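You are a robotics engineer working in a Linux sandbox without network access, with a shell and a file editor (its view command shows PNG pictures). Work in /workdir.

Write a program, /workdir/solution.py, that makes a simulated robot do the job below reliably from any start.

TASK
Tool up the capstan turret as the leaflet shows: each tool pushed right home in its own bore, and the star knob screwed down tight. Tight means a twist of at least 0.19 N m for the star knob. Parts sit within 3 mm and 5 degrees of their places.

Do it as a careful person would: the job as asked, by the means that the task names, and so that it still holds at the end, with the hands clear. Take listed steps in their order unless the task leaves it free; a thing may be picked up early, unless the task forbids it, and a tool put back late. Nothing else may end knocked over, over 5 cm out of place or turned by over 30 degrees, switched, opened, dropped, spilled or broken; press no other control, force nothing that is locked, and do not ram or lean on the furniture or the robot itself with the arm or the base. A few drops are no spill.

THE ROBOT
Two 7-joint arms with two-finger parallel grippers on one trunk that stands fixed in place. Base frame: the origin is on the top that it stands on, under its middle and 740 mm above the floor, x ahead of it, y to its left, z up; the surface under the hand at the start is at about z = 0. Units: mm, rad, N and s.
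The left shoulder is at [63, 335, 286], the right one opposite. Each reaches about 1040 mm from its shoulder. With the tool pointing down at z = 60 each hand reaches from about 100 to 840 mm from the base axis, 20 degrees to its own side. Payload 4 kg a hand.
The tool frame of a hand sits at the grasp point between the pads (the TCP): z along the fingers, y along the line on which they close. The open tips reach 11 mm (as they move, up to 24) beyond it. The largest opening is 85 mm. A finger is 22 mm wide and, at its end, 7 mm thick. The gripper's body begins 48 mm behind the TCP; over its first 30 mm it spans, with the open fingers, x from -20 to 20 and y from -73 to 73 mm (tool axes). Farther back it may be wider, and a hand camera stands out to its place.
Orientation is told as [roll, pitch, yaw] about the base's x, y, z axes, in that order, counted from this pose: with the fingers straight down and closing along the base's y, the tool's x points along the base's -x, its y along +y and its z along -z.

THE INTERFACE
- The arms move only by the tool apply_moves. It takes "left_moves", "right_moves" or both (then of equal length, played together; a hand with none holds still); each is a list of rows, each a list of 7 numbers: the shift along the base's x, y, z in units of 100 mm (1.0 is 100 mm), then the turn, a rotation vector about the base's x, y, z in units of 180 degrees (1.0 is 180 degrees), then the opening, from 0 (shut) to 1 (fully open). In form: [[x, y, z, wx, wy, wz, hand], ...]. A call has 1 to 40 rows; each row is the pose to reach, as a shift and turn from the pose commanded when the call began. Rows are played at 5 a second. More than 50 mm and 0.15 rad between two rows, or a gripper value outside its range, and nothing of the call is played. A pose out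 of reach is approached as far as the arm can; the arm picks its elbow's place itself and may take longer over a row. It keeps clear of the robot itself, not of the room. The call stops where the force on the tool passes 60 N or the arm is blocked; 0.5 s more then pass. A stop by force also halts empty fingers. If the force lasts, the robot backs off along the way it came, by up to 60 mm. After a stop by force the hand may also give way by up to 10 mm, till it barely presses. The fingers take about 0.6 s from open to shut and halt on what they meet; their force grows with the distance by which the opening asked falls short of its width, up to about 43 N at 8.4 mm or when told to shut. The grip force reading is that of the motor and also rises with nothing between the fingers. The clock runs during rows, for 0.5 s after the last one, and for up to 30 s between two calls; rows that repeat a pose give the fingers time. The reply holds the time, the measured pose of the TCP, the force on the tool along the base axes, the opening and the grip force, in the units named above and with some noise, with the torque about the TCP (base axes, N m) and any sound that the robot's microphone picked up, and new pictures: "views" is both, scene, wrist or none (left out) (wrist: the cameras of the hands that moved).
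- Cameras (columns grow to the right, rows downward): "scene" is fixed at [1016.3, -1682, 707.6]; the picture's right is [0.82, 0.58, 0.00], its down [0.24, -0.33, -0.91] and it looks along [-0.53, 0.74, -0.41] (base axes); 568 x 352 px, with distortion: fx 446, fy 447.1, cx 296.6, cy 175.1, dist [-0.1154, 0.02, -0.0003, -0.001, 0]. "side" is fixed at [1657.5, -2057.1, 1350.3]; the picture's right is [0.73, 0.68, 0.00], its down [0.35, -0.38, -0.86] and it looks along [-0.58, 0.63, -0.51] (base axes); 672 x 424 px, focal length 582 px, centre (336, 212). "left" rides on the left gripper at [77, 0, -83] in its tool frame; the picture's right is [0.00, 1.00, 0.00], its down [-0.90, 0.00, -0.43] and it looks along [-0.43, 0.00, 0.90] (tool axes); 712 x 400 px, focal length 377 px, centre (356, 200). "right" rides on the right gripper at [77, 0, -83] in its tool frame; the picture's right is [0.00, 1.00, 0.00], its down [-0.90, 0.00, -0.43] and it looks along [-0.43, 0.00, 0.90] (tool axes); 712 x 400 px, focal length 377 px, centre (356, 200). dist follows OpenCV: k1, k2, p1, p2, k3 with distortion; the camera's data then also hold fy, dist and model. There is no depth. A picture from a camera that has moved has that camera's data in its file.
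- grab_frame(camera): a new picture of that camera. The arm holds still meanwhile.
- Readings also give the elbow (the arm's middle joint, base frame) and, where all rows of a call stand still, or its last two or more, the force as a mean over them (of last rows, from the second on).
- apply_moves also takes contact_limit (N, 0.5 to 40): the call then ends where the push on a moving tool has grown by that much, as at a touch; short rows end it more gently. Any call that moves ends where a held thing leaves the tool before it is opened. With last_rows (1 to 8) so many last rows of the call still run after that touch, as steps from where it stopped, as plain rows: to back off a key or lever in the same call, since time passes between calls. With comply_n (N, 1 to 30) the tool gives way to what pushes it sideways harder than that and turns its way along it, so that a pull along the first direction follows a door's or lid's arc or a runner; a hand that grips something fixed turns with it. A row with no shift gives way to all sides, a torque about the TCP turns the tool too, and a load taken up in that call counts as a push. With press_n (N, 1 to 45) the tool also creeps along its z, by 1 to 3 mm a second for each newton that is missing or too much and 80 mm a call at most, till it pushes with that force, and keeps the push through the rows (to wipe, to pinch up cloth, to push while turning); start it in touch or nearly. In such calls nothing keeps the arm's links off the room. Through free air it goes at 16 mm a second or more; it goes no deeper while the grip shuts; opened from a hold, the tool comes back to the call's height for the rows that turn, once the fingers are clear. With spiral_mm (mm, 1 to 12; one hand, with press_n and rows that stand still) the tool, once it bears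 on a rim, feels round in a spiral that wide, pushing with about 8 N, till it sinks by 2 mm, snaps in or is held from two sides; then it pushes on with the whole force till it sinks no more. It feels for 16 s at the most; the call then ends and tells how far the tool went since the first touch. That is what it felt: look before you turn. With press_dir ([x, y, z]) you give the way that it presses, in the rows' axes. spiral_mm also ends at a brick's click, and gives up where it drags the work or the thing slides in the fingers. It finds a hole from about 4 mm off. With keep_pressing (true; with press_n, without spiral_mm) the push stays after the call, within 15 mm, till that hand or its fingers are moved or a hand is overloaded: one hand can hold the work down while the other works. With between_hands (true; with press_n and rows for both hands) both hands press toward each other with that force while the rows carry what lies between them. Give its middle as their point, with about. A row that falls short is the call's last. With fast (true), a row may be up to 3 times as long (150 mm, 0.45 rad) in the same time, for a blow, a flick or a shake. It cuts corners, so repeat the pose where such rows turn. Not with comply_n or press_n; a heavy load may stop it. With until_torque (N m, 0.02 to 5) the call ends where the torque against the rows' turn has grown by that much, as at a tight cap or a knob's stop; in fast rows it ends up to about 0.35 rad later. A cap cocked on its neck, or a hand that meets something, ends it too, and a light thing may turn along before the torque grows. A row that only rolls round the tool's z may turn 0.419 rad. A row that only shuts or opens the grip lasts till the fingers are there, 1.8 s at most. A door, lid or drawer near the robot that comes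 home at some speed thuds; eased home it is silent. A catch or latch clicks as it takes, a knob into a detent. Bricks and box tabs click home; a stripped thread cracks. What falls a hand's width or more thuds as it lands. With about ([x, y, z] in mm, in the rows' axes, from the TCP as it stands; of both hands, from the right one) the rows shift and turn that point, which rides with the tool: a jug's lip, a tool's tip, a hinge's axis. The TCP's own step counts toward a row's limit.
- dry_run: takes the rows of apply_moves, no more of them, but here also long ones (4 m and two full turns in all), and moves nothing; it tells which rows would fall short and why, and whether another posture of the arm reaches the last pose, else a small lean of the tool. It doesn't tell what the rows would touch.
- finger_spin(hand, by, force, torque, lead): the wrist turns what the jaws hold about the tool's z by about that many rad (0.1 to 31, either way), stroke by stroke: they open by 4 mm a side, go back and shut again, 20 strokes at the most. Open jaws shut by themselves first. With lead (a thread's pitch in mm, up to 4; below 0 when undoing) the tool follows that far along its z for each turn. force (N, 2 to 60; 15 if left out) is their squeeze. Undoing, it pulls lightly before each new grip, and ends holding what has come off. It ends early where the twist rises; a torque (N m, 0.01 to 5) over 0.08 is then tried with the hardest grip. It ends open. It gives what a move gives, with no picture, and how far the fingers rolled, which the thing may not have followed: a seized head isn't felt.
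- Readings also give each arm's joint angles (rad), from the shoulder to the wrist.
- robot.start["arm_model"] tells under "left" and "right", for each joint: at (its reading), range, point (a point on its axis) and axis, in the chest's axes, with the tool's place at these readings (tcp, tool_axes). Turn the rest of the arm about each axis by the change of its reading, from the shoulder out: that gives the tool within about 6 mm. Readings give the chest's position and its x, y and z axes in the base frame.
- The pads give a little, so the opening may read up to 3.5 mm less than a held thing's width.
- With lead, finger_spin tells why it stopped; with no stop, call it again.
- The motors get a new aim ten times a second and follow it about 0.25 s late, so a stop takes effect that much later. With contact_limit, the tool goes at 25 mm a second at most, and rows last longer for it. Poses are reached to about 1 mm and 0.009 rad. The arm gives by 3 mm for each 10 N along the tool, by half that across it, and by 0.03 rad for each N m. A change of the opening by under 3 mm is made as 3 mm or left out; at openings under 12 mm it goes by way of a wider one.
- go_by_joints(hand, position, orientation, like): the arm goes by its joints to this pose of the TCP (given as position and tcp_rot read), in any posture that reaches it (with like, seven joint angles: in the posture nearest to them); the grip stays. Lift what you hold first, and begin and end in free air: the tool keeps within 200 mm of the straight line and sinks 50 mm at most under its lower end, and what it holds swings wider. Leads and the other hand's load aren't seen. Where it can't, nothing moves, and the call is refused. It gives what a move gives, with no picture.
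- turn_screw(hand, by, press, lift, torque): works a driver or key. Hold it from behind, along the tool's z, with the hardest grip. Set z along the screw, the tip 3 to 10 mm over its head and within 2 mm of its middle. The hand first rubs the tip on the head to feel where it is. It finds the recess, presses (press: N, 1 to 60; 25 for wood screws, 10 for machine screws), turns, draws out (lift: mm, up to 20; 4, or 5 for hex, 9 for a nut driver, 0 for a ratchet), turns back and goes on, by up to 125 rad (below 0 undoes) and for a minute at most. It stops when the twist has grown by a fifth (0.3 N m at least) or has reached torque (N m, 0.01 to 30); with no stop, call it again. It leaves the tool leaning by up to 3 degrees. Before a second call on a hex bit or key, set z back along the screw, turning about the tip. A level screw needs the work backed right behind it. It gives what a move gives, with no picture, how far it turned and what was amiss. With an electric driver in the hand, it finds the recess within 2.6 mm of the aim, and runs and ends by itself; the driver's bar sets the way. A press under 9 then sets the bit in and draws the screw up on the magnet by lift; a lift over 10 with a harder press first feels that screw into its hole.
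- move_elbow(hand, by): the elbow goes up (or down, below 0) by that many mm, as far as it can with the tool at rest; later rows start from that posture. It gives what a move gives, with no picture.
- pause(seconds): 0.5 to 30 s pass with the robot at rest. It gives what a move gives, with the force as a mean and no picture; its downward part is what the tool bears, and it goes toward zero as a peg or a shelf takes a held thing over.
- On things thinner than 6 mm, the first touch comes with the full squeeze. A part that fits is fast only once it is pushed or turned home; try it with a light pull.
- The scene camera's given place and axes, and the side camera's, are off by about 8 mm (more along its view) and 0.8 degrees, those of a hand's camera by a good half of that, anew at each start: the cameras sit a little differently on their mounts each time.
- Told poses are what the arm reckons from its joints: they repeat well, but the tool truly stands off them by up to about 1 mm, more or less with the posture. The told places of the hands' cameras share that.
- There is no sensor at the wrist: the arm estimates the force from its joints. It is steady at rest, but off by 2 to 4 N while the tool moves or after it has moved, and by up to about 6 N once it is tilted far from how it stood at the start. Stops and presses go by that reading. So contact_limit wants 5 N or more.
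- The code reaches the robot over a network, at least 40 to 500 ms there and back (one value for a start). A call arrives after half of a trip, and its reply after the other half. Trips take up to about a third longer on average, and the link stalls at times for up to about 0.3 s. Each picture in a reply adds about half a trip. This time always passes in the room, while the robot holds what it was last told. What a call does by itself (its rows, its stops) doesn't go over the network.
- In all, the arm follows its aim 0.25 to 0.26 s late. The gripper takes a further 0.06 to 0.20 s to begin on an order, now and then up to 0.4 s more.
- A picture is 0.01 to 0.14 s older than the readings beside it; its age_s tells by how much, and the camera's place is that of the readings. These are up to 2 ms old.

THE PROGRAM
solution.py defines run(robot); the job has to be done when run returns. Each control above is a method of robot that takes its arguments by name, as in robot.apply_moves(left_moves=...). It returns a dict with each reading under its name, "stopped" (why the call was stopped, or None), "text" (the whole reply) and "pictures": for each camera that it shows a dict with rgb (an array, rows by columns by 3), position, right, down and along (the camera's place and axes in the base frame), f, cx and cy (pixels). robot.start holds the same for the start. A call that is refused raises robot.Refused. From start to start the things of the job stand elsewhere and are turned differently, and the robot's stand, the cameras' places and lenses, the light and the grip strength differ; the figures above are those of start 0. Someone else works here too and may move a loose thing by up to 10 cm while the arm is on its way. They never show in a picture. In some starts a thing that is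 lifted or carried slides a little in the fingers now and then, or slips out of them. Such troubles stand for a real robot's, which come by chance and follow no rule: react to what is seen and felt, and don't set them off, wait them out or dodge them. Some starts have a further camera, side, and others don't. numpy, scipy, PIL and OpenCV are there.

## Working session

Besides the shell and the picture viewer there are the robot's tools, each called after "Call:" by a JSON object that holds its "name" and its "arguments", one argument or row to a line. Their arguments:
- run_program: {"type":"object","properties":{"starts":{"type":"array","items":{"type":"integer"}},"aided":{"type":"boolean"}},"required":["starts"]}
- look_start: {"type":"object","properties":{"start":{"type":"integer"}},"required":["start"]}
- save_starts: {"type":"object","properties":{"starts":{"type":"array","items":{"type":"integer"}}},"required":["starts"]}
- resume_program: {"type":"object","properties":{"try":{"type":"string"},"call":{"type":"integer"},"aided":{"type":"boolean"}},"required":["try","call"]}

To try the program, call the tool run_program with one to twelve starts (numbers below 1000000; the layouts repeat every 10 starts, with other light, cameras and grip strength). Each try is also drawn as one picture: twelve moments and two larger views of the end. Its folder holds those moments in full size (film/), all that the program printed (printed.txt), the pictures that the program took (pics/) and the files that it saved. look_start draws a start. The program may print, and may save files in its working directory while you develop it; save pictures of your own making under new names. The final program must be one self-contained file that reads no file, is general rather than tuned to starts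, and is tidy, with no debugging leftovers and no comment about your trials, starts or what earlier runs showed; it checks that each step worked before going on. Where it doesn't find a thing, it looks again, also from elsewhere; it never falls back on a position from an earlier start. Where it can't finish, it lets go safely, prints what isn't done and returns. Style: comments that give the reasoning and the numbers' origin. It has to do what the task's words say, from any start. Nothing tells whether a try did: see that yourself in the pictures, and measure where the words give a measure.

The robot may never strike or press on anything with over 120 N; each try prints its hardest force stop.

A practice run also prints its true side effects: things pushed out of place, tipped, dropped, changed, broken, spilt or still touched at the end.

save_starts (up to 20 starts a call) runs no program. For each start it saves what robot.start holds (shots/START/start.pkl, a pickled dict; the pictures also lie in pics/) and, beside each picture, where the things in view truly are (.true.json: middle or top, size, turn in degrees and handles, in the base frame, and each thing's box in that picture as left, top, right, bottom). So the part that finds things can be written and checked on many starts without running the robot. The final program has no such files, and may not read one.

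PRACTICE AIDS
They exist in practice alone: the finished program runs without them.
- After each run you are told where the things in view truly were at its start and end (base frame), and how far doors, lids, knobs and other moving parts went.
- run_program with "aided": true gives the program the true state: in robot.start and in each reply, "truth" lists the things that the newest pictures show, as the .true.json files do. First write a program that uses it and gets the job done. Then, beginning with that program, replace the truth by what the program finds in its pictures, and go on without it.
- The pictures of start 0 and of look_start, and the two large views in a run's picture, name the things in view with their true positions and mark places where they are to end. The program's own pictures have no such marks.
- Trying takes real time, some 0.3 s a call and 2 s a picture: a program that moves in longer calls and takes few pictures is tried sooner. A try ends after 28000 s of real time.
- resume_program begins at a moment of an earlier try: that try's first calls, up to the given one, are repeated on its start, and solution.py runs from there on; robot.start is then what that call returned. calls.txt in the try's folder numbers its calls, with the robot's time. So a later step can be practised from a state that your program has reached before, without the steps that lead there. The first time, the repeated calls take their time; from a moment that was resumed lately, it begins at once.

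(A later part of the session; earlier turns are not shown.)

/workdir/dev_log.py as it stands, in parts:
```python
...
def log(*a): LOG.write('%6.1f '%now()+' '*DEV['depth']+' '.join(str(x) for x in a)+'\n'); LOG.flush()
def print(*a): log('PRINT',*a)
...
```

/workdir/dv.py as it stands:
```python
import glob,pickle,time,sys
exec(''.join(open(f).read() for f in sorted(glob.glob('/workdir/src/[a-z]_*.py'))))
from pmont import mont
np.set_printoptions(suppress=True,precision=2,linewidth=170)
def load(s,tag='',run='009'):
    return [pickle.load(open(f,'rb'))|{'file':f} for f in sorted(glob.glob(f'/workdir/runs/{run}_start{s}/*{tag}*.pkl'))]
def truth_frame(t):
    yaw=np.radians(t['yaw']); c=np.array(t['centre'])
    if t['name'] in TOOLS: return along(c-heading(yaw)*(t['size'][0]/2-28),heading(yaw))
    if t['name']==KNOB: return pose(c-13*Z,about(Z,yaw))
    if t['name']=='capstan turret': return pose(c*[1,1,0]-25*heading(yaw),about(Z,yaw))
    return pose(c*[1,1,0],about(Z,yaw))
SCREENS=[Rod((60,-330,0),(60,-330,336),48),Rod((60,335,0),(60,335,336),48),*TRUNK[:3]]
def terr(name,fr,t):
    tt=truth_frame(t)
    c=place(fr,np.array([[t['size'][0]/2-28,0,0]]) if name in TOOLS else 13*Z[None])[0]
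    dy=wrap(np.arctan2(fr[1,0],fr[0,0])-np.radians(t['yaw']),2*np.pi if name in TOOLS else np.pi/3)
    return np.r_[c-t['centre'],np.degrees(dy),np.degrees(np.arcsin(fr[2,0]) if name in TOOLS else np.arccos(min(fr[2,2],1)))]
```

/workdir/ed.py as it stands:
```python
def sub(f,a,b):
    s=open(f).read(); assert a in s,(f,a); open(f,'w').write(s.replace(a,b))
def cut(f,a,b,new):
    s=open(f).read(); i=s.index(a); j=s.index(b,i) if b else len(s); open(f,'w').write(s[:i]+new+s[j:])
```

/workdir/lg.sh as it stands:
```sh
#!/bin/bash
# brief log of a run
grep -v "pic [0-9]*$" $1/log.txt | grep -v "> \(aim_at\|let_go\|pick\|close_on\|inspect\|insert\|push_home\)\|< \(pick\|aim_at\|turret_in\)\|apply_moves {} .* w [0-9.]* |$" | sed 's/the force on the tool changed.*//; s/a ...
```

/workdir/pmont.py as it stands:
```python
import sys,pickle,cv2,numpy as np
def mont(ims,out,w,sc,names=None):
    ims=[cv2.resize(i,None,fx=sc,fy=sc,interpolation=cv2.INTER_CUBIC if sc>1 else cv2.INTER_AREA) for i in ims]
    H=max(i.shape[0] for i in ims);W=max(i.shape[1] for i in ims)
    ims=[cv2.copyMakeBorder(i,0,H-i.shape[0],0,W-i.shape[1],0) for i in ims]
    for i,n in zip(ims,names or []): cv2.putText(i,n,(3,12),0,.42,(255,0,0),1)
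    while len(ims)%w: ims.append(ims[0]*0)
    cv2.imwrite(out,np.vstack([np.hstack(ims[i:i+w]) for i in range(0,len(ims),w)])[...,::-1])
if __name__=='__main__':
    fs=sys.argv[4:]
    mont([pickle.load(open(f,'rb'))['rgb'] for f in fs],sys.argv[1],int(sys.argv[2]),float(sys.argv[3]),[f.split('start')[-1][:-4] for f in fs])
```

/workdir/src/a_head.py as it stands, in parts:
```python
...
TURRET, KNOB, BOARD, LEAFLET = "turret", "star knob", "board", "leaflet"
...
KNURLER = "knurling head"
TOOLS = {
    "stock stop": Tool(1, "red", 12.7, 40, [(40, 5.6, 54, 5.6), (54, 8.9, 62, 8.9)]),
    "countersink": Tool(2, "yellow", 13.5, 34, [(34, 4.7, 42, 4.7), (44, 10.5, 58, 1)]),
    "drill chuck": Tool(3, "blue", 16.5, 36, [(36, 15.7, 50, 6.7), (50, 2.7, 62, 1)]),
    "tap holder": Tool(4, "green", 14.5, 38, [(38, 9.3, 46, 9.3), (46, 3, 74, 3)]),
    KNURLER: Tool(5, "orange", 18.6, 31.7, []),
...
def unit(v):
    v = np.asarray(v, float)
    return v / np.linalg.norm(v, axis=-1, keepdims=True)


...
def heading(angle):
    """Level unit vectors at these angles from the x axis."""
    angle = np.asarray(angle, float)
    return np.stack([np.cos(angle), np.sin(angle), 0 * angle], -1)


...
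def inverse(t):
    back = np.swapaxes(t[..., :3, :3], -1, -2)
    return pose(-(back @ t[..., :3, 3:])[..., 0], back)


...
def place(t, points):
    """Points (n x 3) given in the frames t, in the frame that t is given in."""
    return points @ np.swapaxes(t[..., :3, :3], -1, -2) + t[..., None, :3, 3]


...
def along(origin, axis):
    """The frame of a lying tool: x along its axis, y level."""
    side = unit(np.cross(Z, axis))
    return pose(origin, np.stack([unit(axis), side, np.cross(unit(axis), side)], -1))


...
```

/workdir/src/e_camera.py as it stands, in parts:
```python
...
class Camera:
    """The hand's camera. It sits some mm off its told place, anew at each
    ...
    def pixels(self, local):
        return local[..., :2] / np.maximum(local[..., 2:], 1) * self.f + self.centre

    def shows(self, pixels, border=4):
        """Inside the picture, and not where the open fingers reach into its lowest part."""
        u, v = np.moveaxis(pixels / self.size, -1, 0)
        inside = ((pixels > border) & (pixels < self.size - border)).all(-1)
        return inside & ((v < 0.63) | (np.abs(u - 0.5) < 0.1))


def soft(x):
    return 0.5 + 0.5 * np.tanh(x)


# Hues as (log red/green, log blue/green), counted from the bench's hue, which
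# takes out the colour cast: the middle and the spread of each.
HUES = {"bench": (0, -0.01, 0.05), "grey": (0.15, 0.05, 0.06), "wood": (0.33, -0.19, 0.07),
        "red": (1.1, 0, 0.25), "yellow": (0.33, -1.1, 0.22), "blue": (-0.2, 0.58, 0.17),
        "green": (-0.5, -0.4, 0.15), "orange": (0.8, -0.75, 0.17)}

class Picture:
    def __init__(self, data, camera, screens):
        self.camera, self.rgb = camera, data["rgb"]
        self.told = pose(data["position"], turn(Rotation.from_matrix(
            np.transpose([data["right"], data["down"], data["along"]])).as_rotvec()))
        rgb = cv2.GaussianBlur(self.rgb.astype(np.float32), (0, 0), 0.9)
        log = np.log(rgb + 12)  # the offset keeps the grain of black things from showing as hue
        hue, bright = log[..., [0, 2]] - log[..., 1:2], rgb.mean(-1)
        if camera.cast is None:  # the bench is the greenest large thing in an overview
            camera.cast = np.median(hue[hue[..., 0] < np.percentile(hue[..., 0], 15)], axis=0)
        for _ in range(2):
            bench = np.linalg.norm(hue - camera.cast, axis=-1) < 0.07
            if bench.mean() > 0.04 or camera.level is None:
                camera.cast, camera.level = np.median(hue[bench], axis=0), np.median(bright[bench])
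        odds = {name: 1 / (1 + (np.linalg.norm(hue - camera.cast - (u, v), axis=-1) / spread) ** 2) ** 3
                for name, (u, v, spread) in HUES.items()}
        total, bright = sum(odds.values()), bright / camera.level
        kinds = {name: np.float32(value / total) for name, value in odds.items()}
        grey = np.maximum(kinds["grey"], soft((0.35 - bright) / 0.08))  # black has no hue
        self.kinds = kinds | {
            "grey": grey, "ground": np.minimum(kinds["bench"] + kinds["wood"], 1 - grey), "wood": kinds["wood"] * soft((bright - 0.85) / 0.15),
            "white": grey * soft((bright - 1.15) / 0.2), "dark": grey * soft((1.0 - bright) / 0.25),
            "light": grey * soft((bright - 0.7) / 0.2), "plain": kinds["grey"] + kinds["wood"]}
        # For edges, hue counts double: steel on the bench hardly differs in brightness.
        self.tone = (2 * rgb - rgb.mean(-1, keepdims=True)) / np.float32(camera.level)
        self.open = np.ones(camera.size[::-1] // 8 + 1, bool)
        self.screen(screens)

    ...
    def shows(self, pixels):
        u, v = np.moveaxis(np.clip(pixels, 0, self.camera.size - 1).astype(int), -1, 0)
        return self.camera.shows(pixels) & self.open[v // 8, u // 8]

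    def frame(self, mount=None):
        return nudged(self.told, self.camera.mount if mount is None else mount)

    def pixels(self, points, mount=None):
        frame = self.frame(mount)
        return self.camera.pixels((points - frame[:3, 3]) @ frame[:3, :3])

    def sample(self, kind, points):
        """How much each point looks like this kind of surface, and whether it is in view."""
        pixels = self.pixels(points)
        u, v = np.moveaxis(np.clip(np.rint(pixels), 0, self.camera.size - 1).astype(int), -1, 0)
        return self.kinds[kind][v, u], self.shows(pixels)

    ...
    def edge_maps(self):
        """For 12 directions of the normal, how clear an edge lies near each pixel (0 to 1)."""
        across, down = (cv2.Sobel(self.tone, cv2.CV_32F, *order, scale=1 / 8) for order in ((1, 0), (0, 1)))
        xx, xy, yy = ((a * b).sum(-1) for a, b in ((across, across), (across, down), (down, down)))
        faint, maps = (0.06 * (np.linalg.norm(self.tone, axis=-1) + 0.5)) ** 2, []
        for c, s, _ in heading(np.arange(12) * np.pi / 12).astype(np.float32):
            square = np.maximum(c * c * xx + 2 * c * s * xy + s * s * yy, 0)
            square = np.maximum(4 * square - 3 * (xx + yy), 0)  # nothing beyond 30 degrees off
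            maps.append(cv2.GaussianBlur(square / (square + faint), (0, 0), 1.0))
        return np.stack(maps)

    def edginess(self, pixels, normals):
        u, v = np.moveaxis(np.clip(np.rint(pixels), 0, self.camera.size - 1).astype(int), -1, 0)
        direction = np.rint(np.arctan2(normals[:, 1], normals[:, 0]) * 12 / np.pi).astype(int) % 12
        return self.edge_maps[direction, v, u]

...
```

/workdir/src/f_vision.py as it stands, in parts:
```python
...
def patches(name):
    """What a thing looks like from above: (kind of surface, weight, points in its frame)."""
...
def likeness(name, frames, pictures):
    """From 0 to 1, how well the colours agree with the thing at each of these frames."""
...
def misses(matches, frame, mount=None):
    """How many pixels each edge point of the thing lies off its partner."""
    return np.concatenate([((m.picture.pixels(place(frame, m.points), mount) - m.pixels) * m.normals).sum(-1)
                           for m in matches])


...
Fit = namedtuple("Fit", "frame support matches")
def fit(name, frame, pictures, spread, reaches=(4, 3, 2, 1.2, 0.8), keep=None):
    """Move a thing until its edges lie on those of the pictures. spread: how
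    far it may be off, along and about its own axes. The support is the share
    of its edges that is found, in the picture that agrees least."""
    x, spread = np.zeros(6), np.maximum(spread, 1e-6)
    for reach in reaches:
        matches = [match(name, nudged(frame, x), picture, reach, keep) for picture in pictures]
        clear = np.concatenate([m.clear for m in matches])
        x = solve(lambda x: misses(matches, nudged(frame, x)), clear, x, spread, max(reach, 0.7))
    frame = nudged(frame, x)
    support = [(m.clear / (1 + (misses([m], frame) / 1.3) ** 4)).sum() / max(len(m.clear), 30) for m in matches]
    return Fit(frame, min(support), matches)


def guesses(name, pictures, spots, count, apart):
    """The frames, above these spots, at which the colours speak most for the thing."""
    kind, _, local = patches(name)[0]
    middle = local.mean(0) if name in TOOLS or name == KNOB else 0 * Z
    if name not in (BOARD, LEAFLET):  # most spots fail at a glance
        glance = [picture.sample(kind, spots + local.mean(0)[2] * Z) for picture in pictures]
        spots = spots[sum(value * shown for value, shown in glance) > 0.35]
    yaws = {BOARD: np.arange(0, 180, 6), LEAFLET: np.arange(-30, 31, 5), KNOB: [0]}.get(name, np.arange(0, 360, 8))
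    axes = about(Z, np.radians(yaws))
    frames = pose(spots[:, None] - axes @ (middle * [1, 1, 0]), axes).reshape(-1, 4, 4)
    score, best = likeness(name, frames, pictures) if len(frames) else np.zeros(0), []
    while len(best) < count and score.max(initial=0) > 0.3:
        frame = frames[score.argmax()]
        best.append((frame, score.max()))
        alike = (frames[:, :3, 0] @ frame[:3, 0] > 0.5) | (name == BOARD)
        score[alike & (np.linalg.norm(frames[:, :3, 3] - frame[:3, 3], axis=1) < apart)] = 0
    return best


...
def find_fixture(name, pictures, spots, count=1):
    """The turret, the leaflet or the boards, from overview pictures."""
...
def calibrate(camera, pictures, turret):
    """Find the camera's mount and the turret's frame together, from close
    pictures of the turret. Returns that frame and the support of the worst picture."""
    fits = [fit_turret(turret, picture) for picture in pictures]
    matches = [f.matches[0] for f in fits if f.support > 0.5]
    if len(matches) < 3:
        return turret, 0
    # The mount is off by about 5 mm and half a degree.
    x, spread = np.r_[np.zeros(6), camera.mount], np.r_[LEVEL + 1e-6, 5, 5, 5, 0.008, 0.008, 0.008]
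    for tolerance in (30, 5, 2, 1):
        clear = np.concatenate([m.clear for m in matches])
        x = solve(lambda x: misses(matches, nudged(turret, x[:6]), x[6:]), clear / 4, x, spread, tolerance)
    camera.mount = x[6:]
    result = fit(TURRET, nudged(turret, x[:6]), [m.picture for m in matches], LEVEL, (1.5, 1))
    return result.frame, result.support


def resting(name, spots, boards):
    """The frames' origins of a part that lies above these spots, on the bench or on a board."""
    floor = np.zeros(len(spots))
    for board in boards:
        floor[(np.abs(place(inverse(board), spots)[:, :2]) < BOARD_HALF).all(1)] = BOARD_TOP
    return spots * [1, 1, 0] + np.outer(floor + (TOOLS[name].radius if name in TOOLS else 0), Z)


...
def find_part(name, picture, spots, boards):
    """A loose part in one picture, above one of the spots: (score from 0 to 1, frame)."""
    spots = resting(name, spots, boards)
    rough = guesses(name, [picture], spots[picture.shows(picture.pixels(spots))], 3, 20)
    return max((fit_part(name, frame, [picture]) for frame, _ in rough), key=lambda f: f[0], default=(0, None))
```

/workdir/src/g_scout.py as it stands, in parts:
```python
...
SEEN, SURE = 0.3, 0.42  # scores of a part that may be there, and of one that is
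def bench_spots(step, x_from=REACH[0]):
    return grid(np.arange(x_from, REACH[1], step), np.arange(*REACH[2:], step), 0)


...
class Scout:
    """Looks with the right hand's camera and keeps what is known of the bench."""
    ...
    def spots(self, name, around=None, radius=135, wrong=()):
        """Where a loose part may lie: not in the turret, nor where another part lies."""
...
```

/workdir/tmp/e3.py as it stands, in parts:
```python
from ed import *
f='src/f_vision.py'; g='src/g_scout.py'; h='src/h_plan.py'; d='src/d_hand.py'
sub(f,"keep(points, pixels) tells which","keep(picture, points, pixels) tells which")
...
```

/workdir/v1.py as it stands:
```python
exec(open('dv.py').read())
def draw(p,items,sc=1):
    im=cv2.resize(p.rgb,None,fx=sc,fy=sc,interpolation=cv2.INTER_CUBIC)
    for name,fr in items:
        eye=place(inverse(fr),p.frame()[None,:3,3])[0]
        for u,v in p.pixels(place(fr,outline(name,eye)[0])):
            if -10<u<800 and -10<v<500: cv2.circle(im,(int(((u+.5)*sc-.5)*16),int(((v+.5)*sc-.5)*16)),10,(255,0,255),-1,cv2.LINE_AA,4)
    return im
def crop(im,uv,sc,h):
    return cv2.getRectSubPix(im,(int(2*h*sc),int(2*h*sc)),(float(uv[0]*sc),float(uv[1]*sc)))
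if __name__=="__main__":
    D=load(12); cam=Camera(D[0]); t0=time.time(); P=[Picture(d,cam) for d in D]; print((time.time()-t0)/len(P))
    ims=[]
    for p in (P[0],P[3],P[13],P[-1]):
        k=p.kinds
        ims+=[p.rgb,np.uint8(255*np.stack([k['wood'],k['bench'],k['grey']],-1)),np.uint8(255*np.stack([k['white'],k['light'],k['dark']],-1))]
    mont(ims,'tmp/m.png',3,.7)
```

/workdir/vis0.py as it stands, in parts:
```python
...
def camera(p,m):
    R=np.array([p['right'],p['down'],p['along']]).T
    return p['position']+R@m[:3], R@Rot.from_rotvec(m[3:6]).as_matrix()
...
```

View /workdir/tmp/m.png

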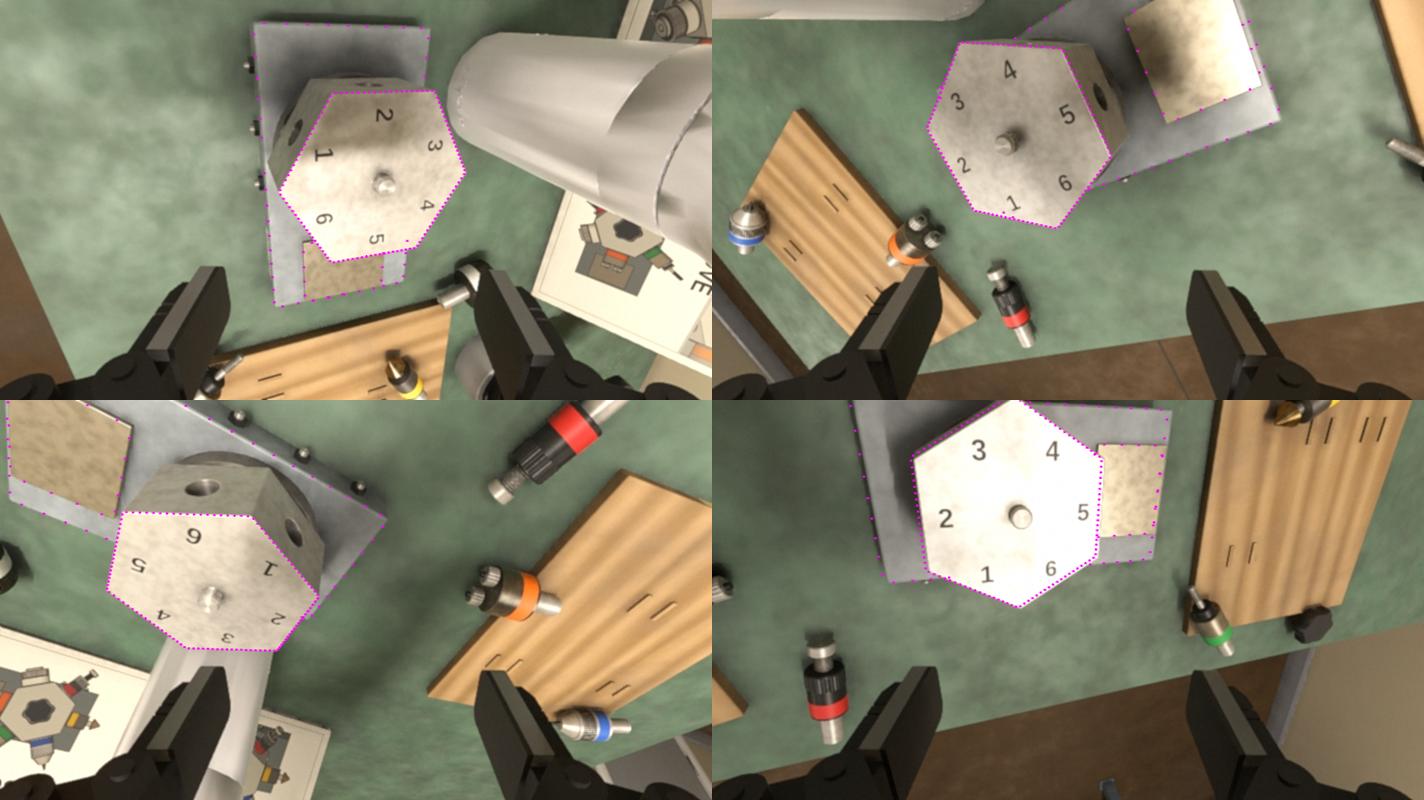

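```bash
cd /workdir && ./lg.sh runs/016_start21 | sed -n 1,45p | cut -c1-190; cat > q1.py <<'EOF'
exec(open('v1.py').read().split('if __name__')[0])
D=load(21,'prepare','016')+load(21,'search','016'); last=D[-1]; cam=Camera(D[0]); cam.mount=last['mount']; T=np.array([363,-1003,31.]); ims=[]
print([b[:2,3] for b in last['boards']])
for d in D:
    p=Picture(d,cam,SCREENS); uv=p.pixels(T[None])
    if p.shows(uv)[0]:
        sp=bench_spots(4); sp=sp[np.linalg.norm((sp-T)[:,:2],axis=1)<80]
        s,f=find_part(KNURLER,p,sp,last['boards']); print(d['file'][-16:],uv.round(),round(np.linalg.norm(p.told[:3,3]-T)),round(s,2),None if f is None else (f[:3,3].round(),likeness(KNURLER,f,[p]).round(2)),cam.cast,cam.level)
        ims.append(crop(draw(p,[(KNURLER,f)] if f is not None else [],3),uv[0],3,50))
mont(ims[:10],'tmp/m.png',5,1)
EOF
python q1.py
```

```text
   0.0 > prepare
 140.5 turret [ 222.6 -708.7    0. ] rpy[-0.  -0.  96.5] mount [ 1.38  5.01  8.53 -0.07  1.03 -0.59] boards ['[ 260.5 -986.6   -0. ] rpy[ 0.  -0.  80.8]', '[ 278.  -394.6
 140.5    stock stop [  166.4 -1055.6    22.9] rpy[   0.    -0.2 -136.6]
 140.5    countersink [ 163.1 -367.1   24.6] rpy[ 0.  -0.1 24.1]
 140.5    drill chuck [ 375.9 -729.2   15.9] rpy[ -0.   -0.5 -60.4]
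 140.5    tap holder [ 441.9 -326.8   12.8] rpy[ -0.   -0.4 131.9]
 140.5    die holder [ 412.2 -483.1   32.4] rpy[ 0.   0.2 29.3]
 140.5    star knob [ 316.8 -392.3   10.3] rpy[ 0.6 -0.4 30.5]
 140.5 > make_room
 140.5  < room_wanted None
 140.5 > fit_tool drill chuck
 140.5  > locate drill chuck
 171.2  < locate [ 374.4 -730.    16.5] rpy[ -0.   -0.  -59.7]
 191.9   < begin Plan(grasp [20.   0.   9.9] rpy[-0.  0.  0.] goal [ 182.5 -738.5   64. ] rpy[  -0.     0.  -143.5])
 199.8     {'cl': 10.0} p [ 384.  -746.8   25.8] F [-1.5 -0.5  1.2] T [ 0.21  0.06 -0.08] w 43.7 |
 201.5   pic 17 TRUTH ('capstan ', [221.0, -685.0, 49.0], 97.0) ('drill ch', [384.0, -746.0, 17.0], -60.0)
 201.5   < held_part Fit(0.54 [19.9  0.3  8.9] rpy[-179.9   -0.4 -179.6])
 203.7    {} p [ 384.2 -746.6  111.5] F [-0.5  0.2  1.2] T [ 0.14 -0.04 -0.24] w 17.6 | stopped in row 4 (right hand): the held thing left the tool; the commanded pose is
 203.7 PRINT the hand did not get where it should (stopped in row 4 (right hand): the held thing left the tool; the commanded pose is now the measured one); trying again
 203.7 > recover
 205.1  > lay_down Goals
 215.8   < begin Plan(grasp [19.7  0.   9.3] rpy[ 0.1  0.  -0.3] goal [ 355.  -145.    36.5] rpy[  0.   0. -30.])
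 218.6    {'cl': 7.0} p [ 372.  -154.6   85.7] F [-0.9  0.5  1.4] T [0.04 0.1  0.02] w 0.0 |
 220.6    {'cl': 7.0} p [ 372.6 -154.6   58.3] F [-0.7  0.5  1.3] T [ 0.11  0.19 -0.01] w 0.0 |
 227.1    {'cl': 6.0} p [ 372.8 -154.4   23.7] F [-0.4 -0.8  1.6] T [0.24 0.05 0.05] w 0.0 | stopped in row 29 (right hand): 
 227.1 PRINT the drill chuck has slipped; trying again
 227.1 > recover
 231.7 > fit_tool die holder
 231.7  > locate die holder
 243.8  < locate [ 409.7 -485.1   32.5] rpy[ 0.   0.  29.1]
 256.6   < begin Plan(grasp [20.  0.  9.] rpy[ 0.  0. -0.] goal [ 262.8 -678.9   64. ] rpy[ 0.  -0.  36.5])
 265.1     {'cl': 10.0} p [ 427.8 -476.5   41.2] F [-1.2 -0.6 -1.1] T [0.02 0.18 0.09] w 51.1 |
 267.1   pic 21 TRUTH ('capstan ', [221.0, -685.0, 49.0], 97.0) ('die hold', [415.0, -485.0, 33.0], 29.0)
 267.1   < held_part Fit(0.61 [20.5  0.1  9.3] rpy[-179.8   -0.1 -180. ])
 276.1   < begin Plan(grasp [20.2  0.   9.2] rpy[ 0.2 -0.1 -0.2] goal [ 262.8 -678.9   64. ] rpy[ 0.  -0.  36.5])
 276.1    pic 22 TRUTH ('capstan ', [221.0, -685.0, 49.0], 97.0) ('die hold', [305.0, -649.0, 146.0], 37.0)
 276.1    < held_part Fit(0.60 [20.2 -0.1 12.1] rpy[-179.8    3.4 -179.9])
 281.7    {'cl': 10.0} p [ 318.2 -637.4   74.8] F [-1.5  1.2 -2.8] T [-0.06  0.07  0.04] w 41.3 |
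 281.7    pic 23 TRUTH ('capstan ', [221.0, -685.0, 49.0], 97.0) ('die hold', [306.0, -649.0, 65.0], 37.0)
 281.7    < held_part Fit(0.61 [20.1 -0.3 11.8] rpy[-179.8    3.  -179.8])
 289.1    {'cl': 8.0} p [ 293.7 -655.6   74. ] F [ 1.9 -0.5 -4.8] T [ 0.16  0.5  -0.11] w 41.3 |
 291.2     {'cl': 11.0} p [ 281.5 -664.8   73.9] F [-0.6  1.5 -3. ] T [-0.02  0.26 -0.14] w 41.3 |
 294.5     {'cl': 9.0} p [ 278.8 -666.8   74.2] F [ 6.4  4.6 -1.4] T [ 0.01  0.36 -0.22] w 41.3 |
 309.4   < mounted_part [0.567, '[ 25.1 -43.8  64.1] rpy[  0.    0.5 -60. ]']
 309.4  < inspect [0.474, 0.0]
[array([ 260.5 , -986.62]), array([ 277.96, -394.61])]
/002_prepare.pkl [[598. 119.]] 466 0.23 (array([ 359., -983.,   32.]), np.float64(0.72)) [-0.11 -0.23] 99.03515
/006_prepare.pkl [[165. 130.]] 439 0.22 (array([ 360., -984.,   30.]), np.float64(0.73)) [-0.1  -0.21] 117.365
/007_prepare.pkl [[522.  13.]] 411 0.23 (array([  353., -1004.,    31.]), np.float64(0.55)) [-0.11 -0.23] 103.737305
1/056_search.pkl [[493. 200.]] 453 0.29 (array([ 366., -991.,   30.]), np.float64(0.77)) [-0.12 -0.23] 103.53319
1/059_search.pkl [[523.  12.]] 412 0.22 (array([  353., -1004.,    31.]), np.float64(0.55)) [-0.11 -0.23] 94.73162
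1/063_search.pkl [[336. 299.]] 502 0.23 (array([ 358., -985.,   30.]), np.float64(0.66)) [-0.11 -0.22] 102.14604
1/065_search.pkl [[419. 233.]] 453 0.15 (array([ 342., -997.,   30.]), np.float64(0.72)) [-0.11 -0.22] 99.82091
1/069_search.pkl [[598. 118.]] 465 0.22 (array([ 359., -984.,   31.]), np.float64(0.72)) [-0.11 -0.23] 106.9754
1/085_search.pkl [[336. 298.]] 502 0.21 (array([ 357., -985.,   30.]), np.float64(0.67)) [-0.11 -0.22] 113.95615
1/087_search.pkl [[418. 233.]] 452 0.15 (array([ 341., -997.,   30.]), np.float64(0.7)) [-0.11 -0.22] 113.30906
1/093_search.pkl [[508. 152.]] 435 0.13 (array([ 342., -995.,   31.]), np.float64(0.62)) [-0.11 -0.23] 90.0454
1/096_search.pkl [[166. 130.]] 439 0.22 (array([ 360., -984.,   30.]), np.float64(0.74)) [-0.1  -0.21] 114.70933
1/097_search.pkl [[523.  12.]] 411 0.25 (array([  353., -1004.,    31.]), np.float64(0.55)) [-0.11 -0.23] 92.8446
1/103_search.pkl [[419. 234.]] 452 0.42 (array([ 369., -996.,   28.]), np.float64(0.68)) [-0.11 -0.22] 100.26818
1/107_search.pkl [[ 29. 128.]] 511 0.23 (array([ 363., -988.,   30.]), np.float64(0.68)) [-0.1  -0.21] 122.08923
1/110_search.pkl [[598. 119.]] 465 0.22 (array([ 360., -984.,   31.]), np.float64(0.73)) [-0.11 -0.23] 101.46887
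1/112_search.pkl [[508. 153.]] 435 0.12 (array([ 342., -995.,   31.]), np.float64(0.62)) [-0.11 -0.23] 91.83225
1/116_search.pkl [[524.  13.]] 411 0.19 (array([  352., -1005.,    31.]), np.float64(0.46)) [-0.11 -0.23] 101.93362
1/118_search.pkl [[165. 130.]] 439 0.31 (array([ 366., -992.,   29.]), np.float64(0.72)) [-0.1  -0.21] 122.01709
```

View /workdir/tmp/m.png

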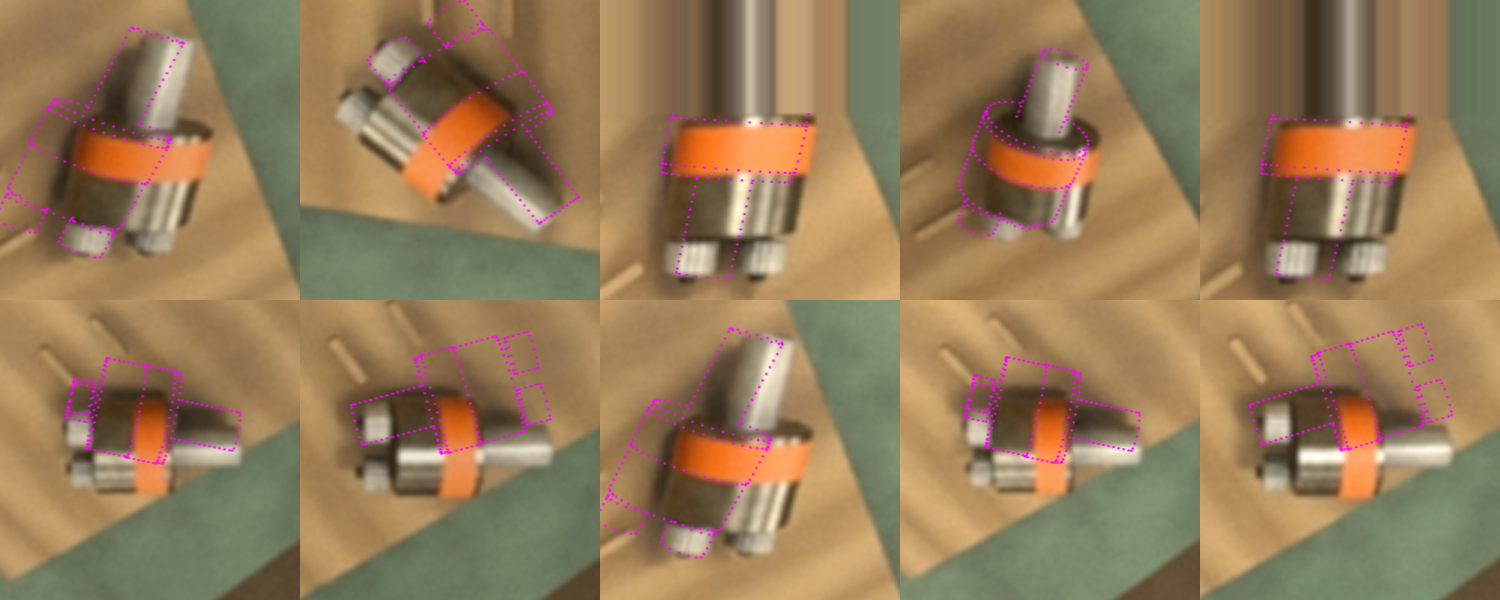

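```bash
cd /workdir && cat > q1.py <<'EOF'
exec(open('v1.py').read().split('if __name__')[0])
D=load(21,'prepare','016')+load(21,'search','016'); last=D[-1]; cam=Camera(D[0]); cam.mount=last['mount']; T=np.array([363,-1003,31.]); ims=[]
tf=along(T-9*heading(np.radians(-134)),heading(np.radians(-134)))
for d in D:
    p=Picture(d,cam,SCREENS); uv=p.pixels(T[None])
    if d['file'][-15:-12] in('002','006') or '063' in d['file']:
        sp=bench_spots(4); sp=sp[np.linalg.norm((sp-T)[:,:2],axis=1)<80]; sp=resting(KNURLER,sp,last['boards'])
        print([(f[:3,3].round(),s.round(2)) for f,s in guesses(KNURLER,[p],sp,3,20)])
        print(likeness(KNURLER,tf,[p]),[(k,p.sample(k,place(tf,l))[0].mean().round(2)) for k,w,l in patches(KNURLER)])
        k=p.kinds
        for im in (draw(p,[(KNURLER,tf)],3),cv2.resize(np.uint8(255*np.stack([k['orange'],k['light'],k['ground']],-1)),None,fx=3,fy=3)): ims.append(crop(im,uv[0],3,45))
print(place(inverse(last['boards'][0]),place(tf,np.outer([0,9],X))))
mont(ims[:10],'tmp/m.png',6,1)
EOF
python q1.py
```

```text
[(array([ 356., -983.,   31.]), np.float64(0.77)), (array([  345., -1000.,    31.]), np.float64(0.73)), (array([ 346., -999.,   31.]), np.float64(0.61))]
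0.5022191040613567 [('orange', np.float32(0.24)), ('plain', np.float32(0.99)), ('light', np.float32(0.7)), ('ground', np.float32(0.8)), ('ground', np.float32(0.67))]
[(array([ 360., -983.,   31.]), np.float64(0.79)), (array([ 346., -997.,   31.]), np.float64(0.73)), (array([ 347., -994.,   31.]), np.float64(0.63))]
0.6360833527808737 [('orange', np.float32(0.45)), ('plain', np.float32(1.0)), ('light', np.float32(0.69)), ('ground', np.float32(0.91)), ('ground', np.float32(0.76))]
[(array([ 340., -994.,   31.]), np.float64(0.72)), (array([ 353., -984.,   31.]), np.float64(0.69)), (array([ 346., -993.,   31.]), np.float64(0.54))]
0.514066964469306 [('orange', np.float32(0.2)), ('plain', np.float32(0.99)), ('light', np.float32(0.95)), ('ground', np.float32(0.84)), ('ground', np.float32(0.62))]
[[   7.66 -108.94   31.  ]
 [   0.26 -103.8    31.  ]]
```

View /workdir/tmp/m.png

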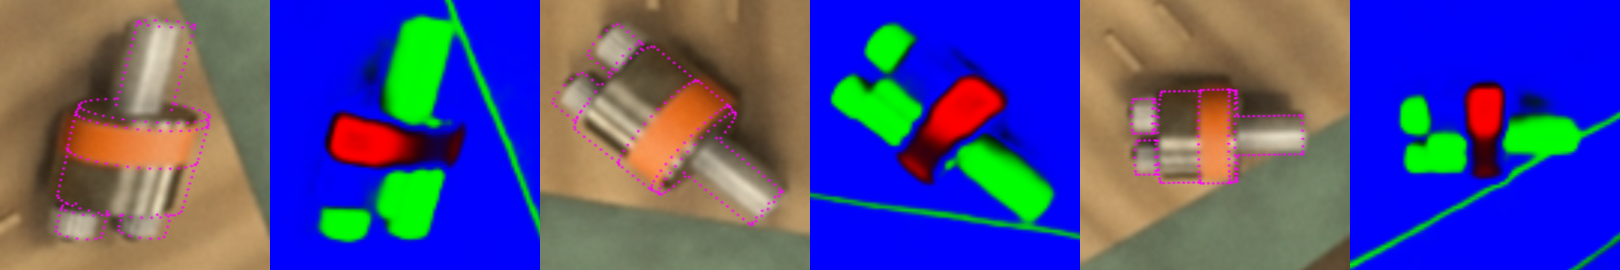

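```bash
cd /workdir && cat > q2.py <<'EOF'
exec(open('dv.py').read())
import os
S={n:[] for n in TOOLS}
for r in sorted(glob.glob('runs/009_*')+glob.glob('runs/01[0146]_*')):
    fs=sorted(glob.glob(r+'/*.pkl')); last=pickle.load(open(fs[-1],'rb'))
    for f in fs[::2]:
        d=pickle.load(open(f,'rb'))
        if not d.get('truth') or d.get('held') or d.get('cast') is None: continue
        cam=Camera(d); cam.mount=last['mount']; cam.cast=d['cast']; cam.level=d['level']; p=Picture(d,cam,SCREENS)
        rgb=cv2.GaussianBlur(d['rgb'].astype(np.float32),(0,0),.9); lg=np.log(rgb+12); hue=lg[...,[0,2]]-lg[...,1:2]-cam.cast
        for t in d['truth']:
            n=t['name']
            if n in TOOLS and min(abs(t['centre'][2]-TOOLS[n].radius-z) for z in(0,12))<1.1:
                fr=truth_frame(t); eye=place(inverse(fr),p.frame()[None,:3,3])[0]; a=np.arctan2(eye[2],eye[1])+np.linspace(-.8,.8,7)
                if abs(unit(eye)[0])>.6: continue
                pts=np.stack([9+0*a,np.cos(a)*TOOLS[n].radius,np.sin(a)*TOOLS[n].radius],1); uv=p.pixels(place(fr,pts))
                if p.shows(uv).all(): u,v=np.rint(uv).astype(int).T; S[n].append(np.c_[hue[v,u],rgb[v,u].mean(-1)/cam.level])
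S={n:np.vstack(v) for n,v in S.items()}; pickle.dump(S,open('tmp/hue.pkl','wb'))
im=np.full((700,700,3),255,np.uint8); px=lambda h:(int(250+h[0]*250),int(220-h[1]*250))
for n,c in zip(TOOLS,[(255,0,0),(200,180,0),(0,0,255),(0,160,0),(255,120,0),(90,90,90)]):
    for h in S[n]: cv2.circle(im,px(h),1,c,-1)
for k,(u,v,s) in HUES.items(): cv2.circle(im,px((u,v)),int(s*250),(0,0,0),1)
for g in np.arange(-1,2,.5): cv2.line(im,px((g,-2)),px((g,2)),(200,200,200)); cv2.line(im,px((-2,g-.5)),px((2,g-.5)),(200,200,200))
cv2.imwrite('tmp/m.png',im[...,::-1]); print({n:len(v) for n,v in S.items()})
EOF
python q2.py
```

```text
{'stock stop': 469, 'countersink': 735, 'drill chuck': 672, 'tap holder': 896, 'knurling head': 637, 'die holder': 427}
```

View /workdir/tmp/m.png

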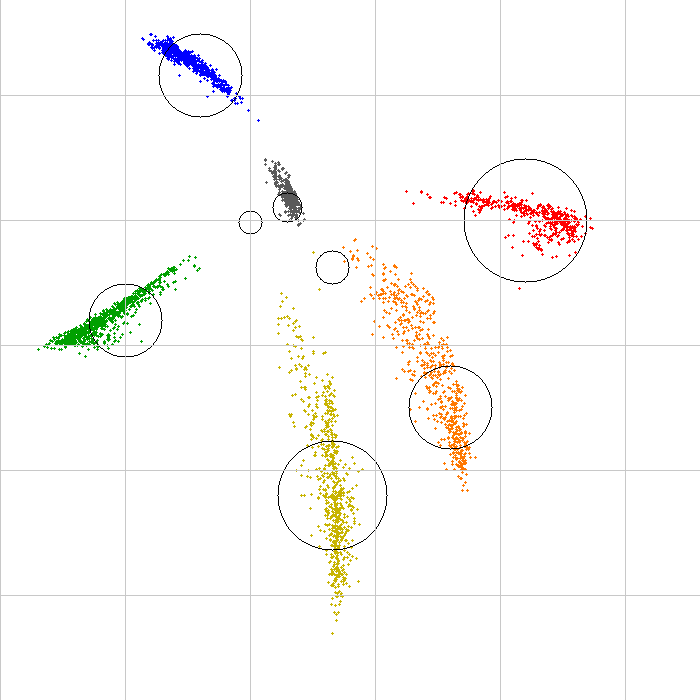

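```bash
cd /workdir && cat > q3.py <<'EOF'
exec(open('dv.py').read())
import resource
runs=sorted(glob.glob('runs/009_*')+glob.glob('runs/014_*')+glob.glob('runs/016_*'))[int(sys.argv[1])::2]
for r in runs:
    fs=sorted(glob.glob(r+'/*.pkl')); D=[pickle.load(open(f,'rb')) for f in fs if 'survey' in f or 'prepare' in f][:14]; last=pickle.load(open(fs[-1],'rb'))
    cam=Camera(D[0]); cam.mount=last['mount']; P=[Picture(d,cam,SCREENS) for d in D]; T={}
    for d in D:
        for t in d['truth']: T.setdefault(t['name'],t)
    sc=Scout.__new__(Scout); sc.turret=truth_frame(T['capstan turret']); sc.loose={}; B=find_fixture(BOARD,P,bench_spots(14,100),2); line=r[5:]+' b%d '%len(B)
    for n in [*TOOLS,KNOB]:
        good,bad,seen=[],[0],0
        for p in P:
            s,f=find_part(n,p,sc.spots(n),B); ok=f is not None and n in T and np.abs(terr(n,f,T[n])[:3]).max()<7 and (n==KNOB or abs(terr(n,f,T[n])[3])<15)
            (good if ok else bad).append(s); seen+=n in T and p.shows(p.pixels(np.array([T[n]['centre']],float)))[0]
            if ok: sc.loose[n]=f
        line+='%s %d/%d %.2f %.2f|'%(n[:3],sum(g>SURE for g in good),seen,max(good,default=0),max(bad))
    print(line,flush=True)
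print(resource.getrusage(0).ru_maxrss//1000,'MB')
EOF
(python q3.py 0 > tmp/o0 & python q3.py 1 > tmp/o1; wait); sort tmp/o0 tmp/o1 > tmp/before; cat > tmp/e.py <<'EOF'
from ed import *
cut('src/e_camera.py',"# Hues as (log","class Picture:",'''# Hues as (log red/green, log blue/green), counted from the bench's hue, which takes
# out the colour cast. Each lies along a line, from where it shines to where it
# is deepest, and has a spread about that.
HUES = {"bench": ((0, 0), (0, -0.02), 0.05), "grey": ((0.16, 0.03), (0.13, 0.09), 0.06),
        "wood": ((0.31, -0.16), (0.36, -0.24), 0.07), "red": ((0.9, 0.08), (1.3, -0.03), 0.16),
        "yellow": ((0.26, -0.7), (0.36, -1.4), 0.13), "blue": ((-0.13, 0.55), (-0.35, 0.7), 0.15),
        "green": ((-0.42, -0.3), (-0.73, -0.48), 0.12), "orange": ((0.63, -0.35), (0.86, -0.95), 0.11)}


def odds_of(hues, first, last, spread):
    hues, line = hues - np.float32(first), np.float32(last) - np.float32(first)
    off = hues - np.clip(hues @ line / (line @ line), 0, 1)[..., None] * line
    return 1 / (1 + (off ** 2).sum(-1) / spread ** 2) ** 3


''')
cut('src/e_camera.py',"        odds = {name: 1 /","        # For edges, hue",'''        odds = {name: odds_of(hue - camera.cast, *line) for name, line in HUES.items()}
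        total, bright = sum(odds.values()), bright / camera.level
        kinds = {name: value / total for name, value in odds.items()}
        grey = np.maximum(kinds["grey"], soft((0.35 - bright) / 0.08))  # black has no hue
        kinds |= {"grey": grey, "plain": kinds["grey"] + kinds["wood"],
                  "ground": np.minimum(kinds["bench"] + kinds["wood"], 1 - grey),
                  "wood": kinds["wood"] * soft((bright - 0.85) / 0.15),
                  "white": grey * soft((bright - 1.15) / 0.2),
                  "light": grey * soft((bright - 0.7) / 0.2),
                  "dark": grey * soft((1.0 - bright) / 0.25)}
        self.kinds = {name: np.uint8(255 * value) for name, value in kinds.items()}
''')
sub('src/e_camera.py',"return self.kinds[kind][v, u], self.shows(pixels)","return self.kinds[kind][v, u] / np.float32(255), self.shows(pixels)")
sub('src/e_camera.py',"(0 to 1).\"\"\"\n        across, down","(0 to 255).\"\"\"\n        across, down")
sub('src/e_camera.py',"maps.append(cv2.GaussianBlur(square / (square + faint), (0, 0), 1.0))","maps.append(np.uint8(255 * cv2.GaussianBlur(square / (square + faint), (0, 0), 1.0)))")
sub('src/e_camera.py',"return self.edge_maps[direction, v, u]","return self.edge_maps[direction, v, u] / 255")
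sub('src/f_vision.py',"""    score, best = likeness(name, frames, pictures) if len(frames) else np.zeros(0), []
""","""    if not len(frames):
        return []
    batches, best = np.array_split(frames, len(frames) // 5000 + 1), []
    score = np.concatenate([likeness(name, batch, pictures) for batch in batches])
""")
sub('src/f_vision.py',"score.max(initial=0) > 0.3","score.max() > 0.3")
cut('src/f_vision.py',"    support = [(m.clear","def guesses(",'''    if len(pictures) > 1:  # the arm stands up to 1 mm off its told pose, differently in each
        support = min(fit(name, frame, [picture], [0.3, 0.3, 0.3, 0, 0, 0], (1.2, 0.7), keep).support
                      for picture in pictures)
    else:
        support = (clear / (1 + (misses(matches, frame) / 1.3) ** 4)).sum() / max(len(clear), 30)
    return Fit(frame, support, matches)


''')
sub('src/f_vision.py',"    # The mount is off by about 5 mm and half a degree.\n","    # The mount is off by about 5 mm, twice that along the view, and half a degree.\n")
sub('src/f_vision.py',"5, 5, 5, 0.008","5, 5, 10, 0.008")
EOF
PYTHONPATH=. python tmp/e.py; (python q3.py 0 > tmp/o0 & python q3.py 1 > tmp/o1; wait); sort tmp/o0 tmp/o1 > tmp/after; cat tmp/before; echo; cat tmp/after
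```

```text
Traceback (most recent call last):
Traceback (most recent call last):
  File "/workdir/q3.py", line 6, in <module>
    cam=Camera(D[0]); cam.mount=last['mount']; P=[Picture(d,cam,SCREENS) for d in D]; T={}
                                ~~~~^^^^^^^^^
  File "/workdir/q3.py", line 6, in <module>
    cam=Camera(D[0]); cam.mount=last['mount']; P=[Picture(d,cam,SCREENS) for d in D]; T={}
                                ~~~~^^^^^^^^^
KeyError: 'mount'
KeyError: 'mount'
Traceback (most recent call last):
  File "/workdir/q3.py", line 6, in <module>
    cam=Camera(D[0]); cam.mount=last['mount']; P=[Picture(d,cam,SCREENS) for d in D]; T={}
                                ~~~~^^^^^^^^^
KeyError: 'mount'
Traceback (most recent call last):
  File "/workdir/q3.py", line 6, in <module>
    cam=Camera(D[0]); cam.mount=last['mount']; P=[Picture(d,cam,SCREENS) for d in D]; T={}
                                ~~~~^^^^^^^^^
KeyError: 'mount'
```

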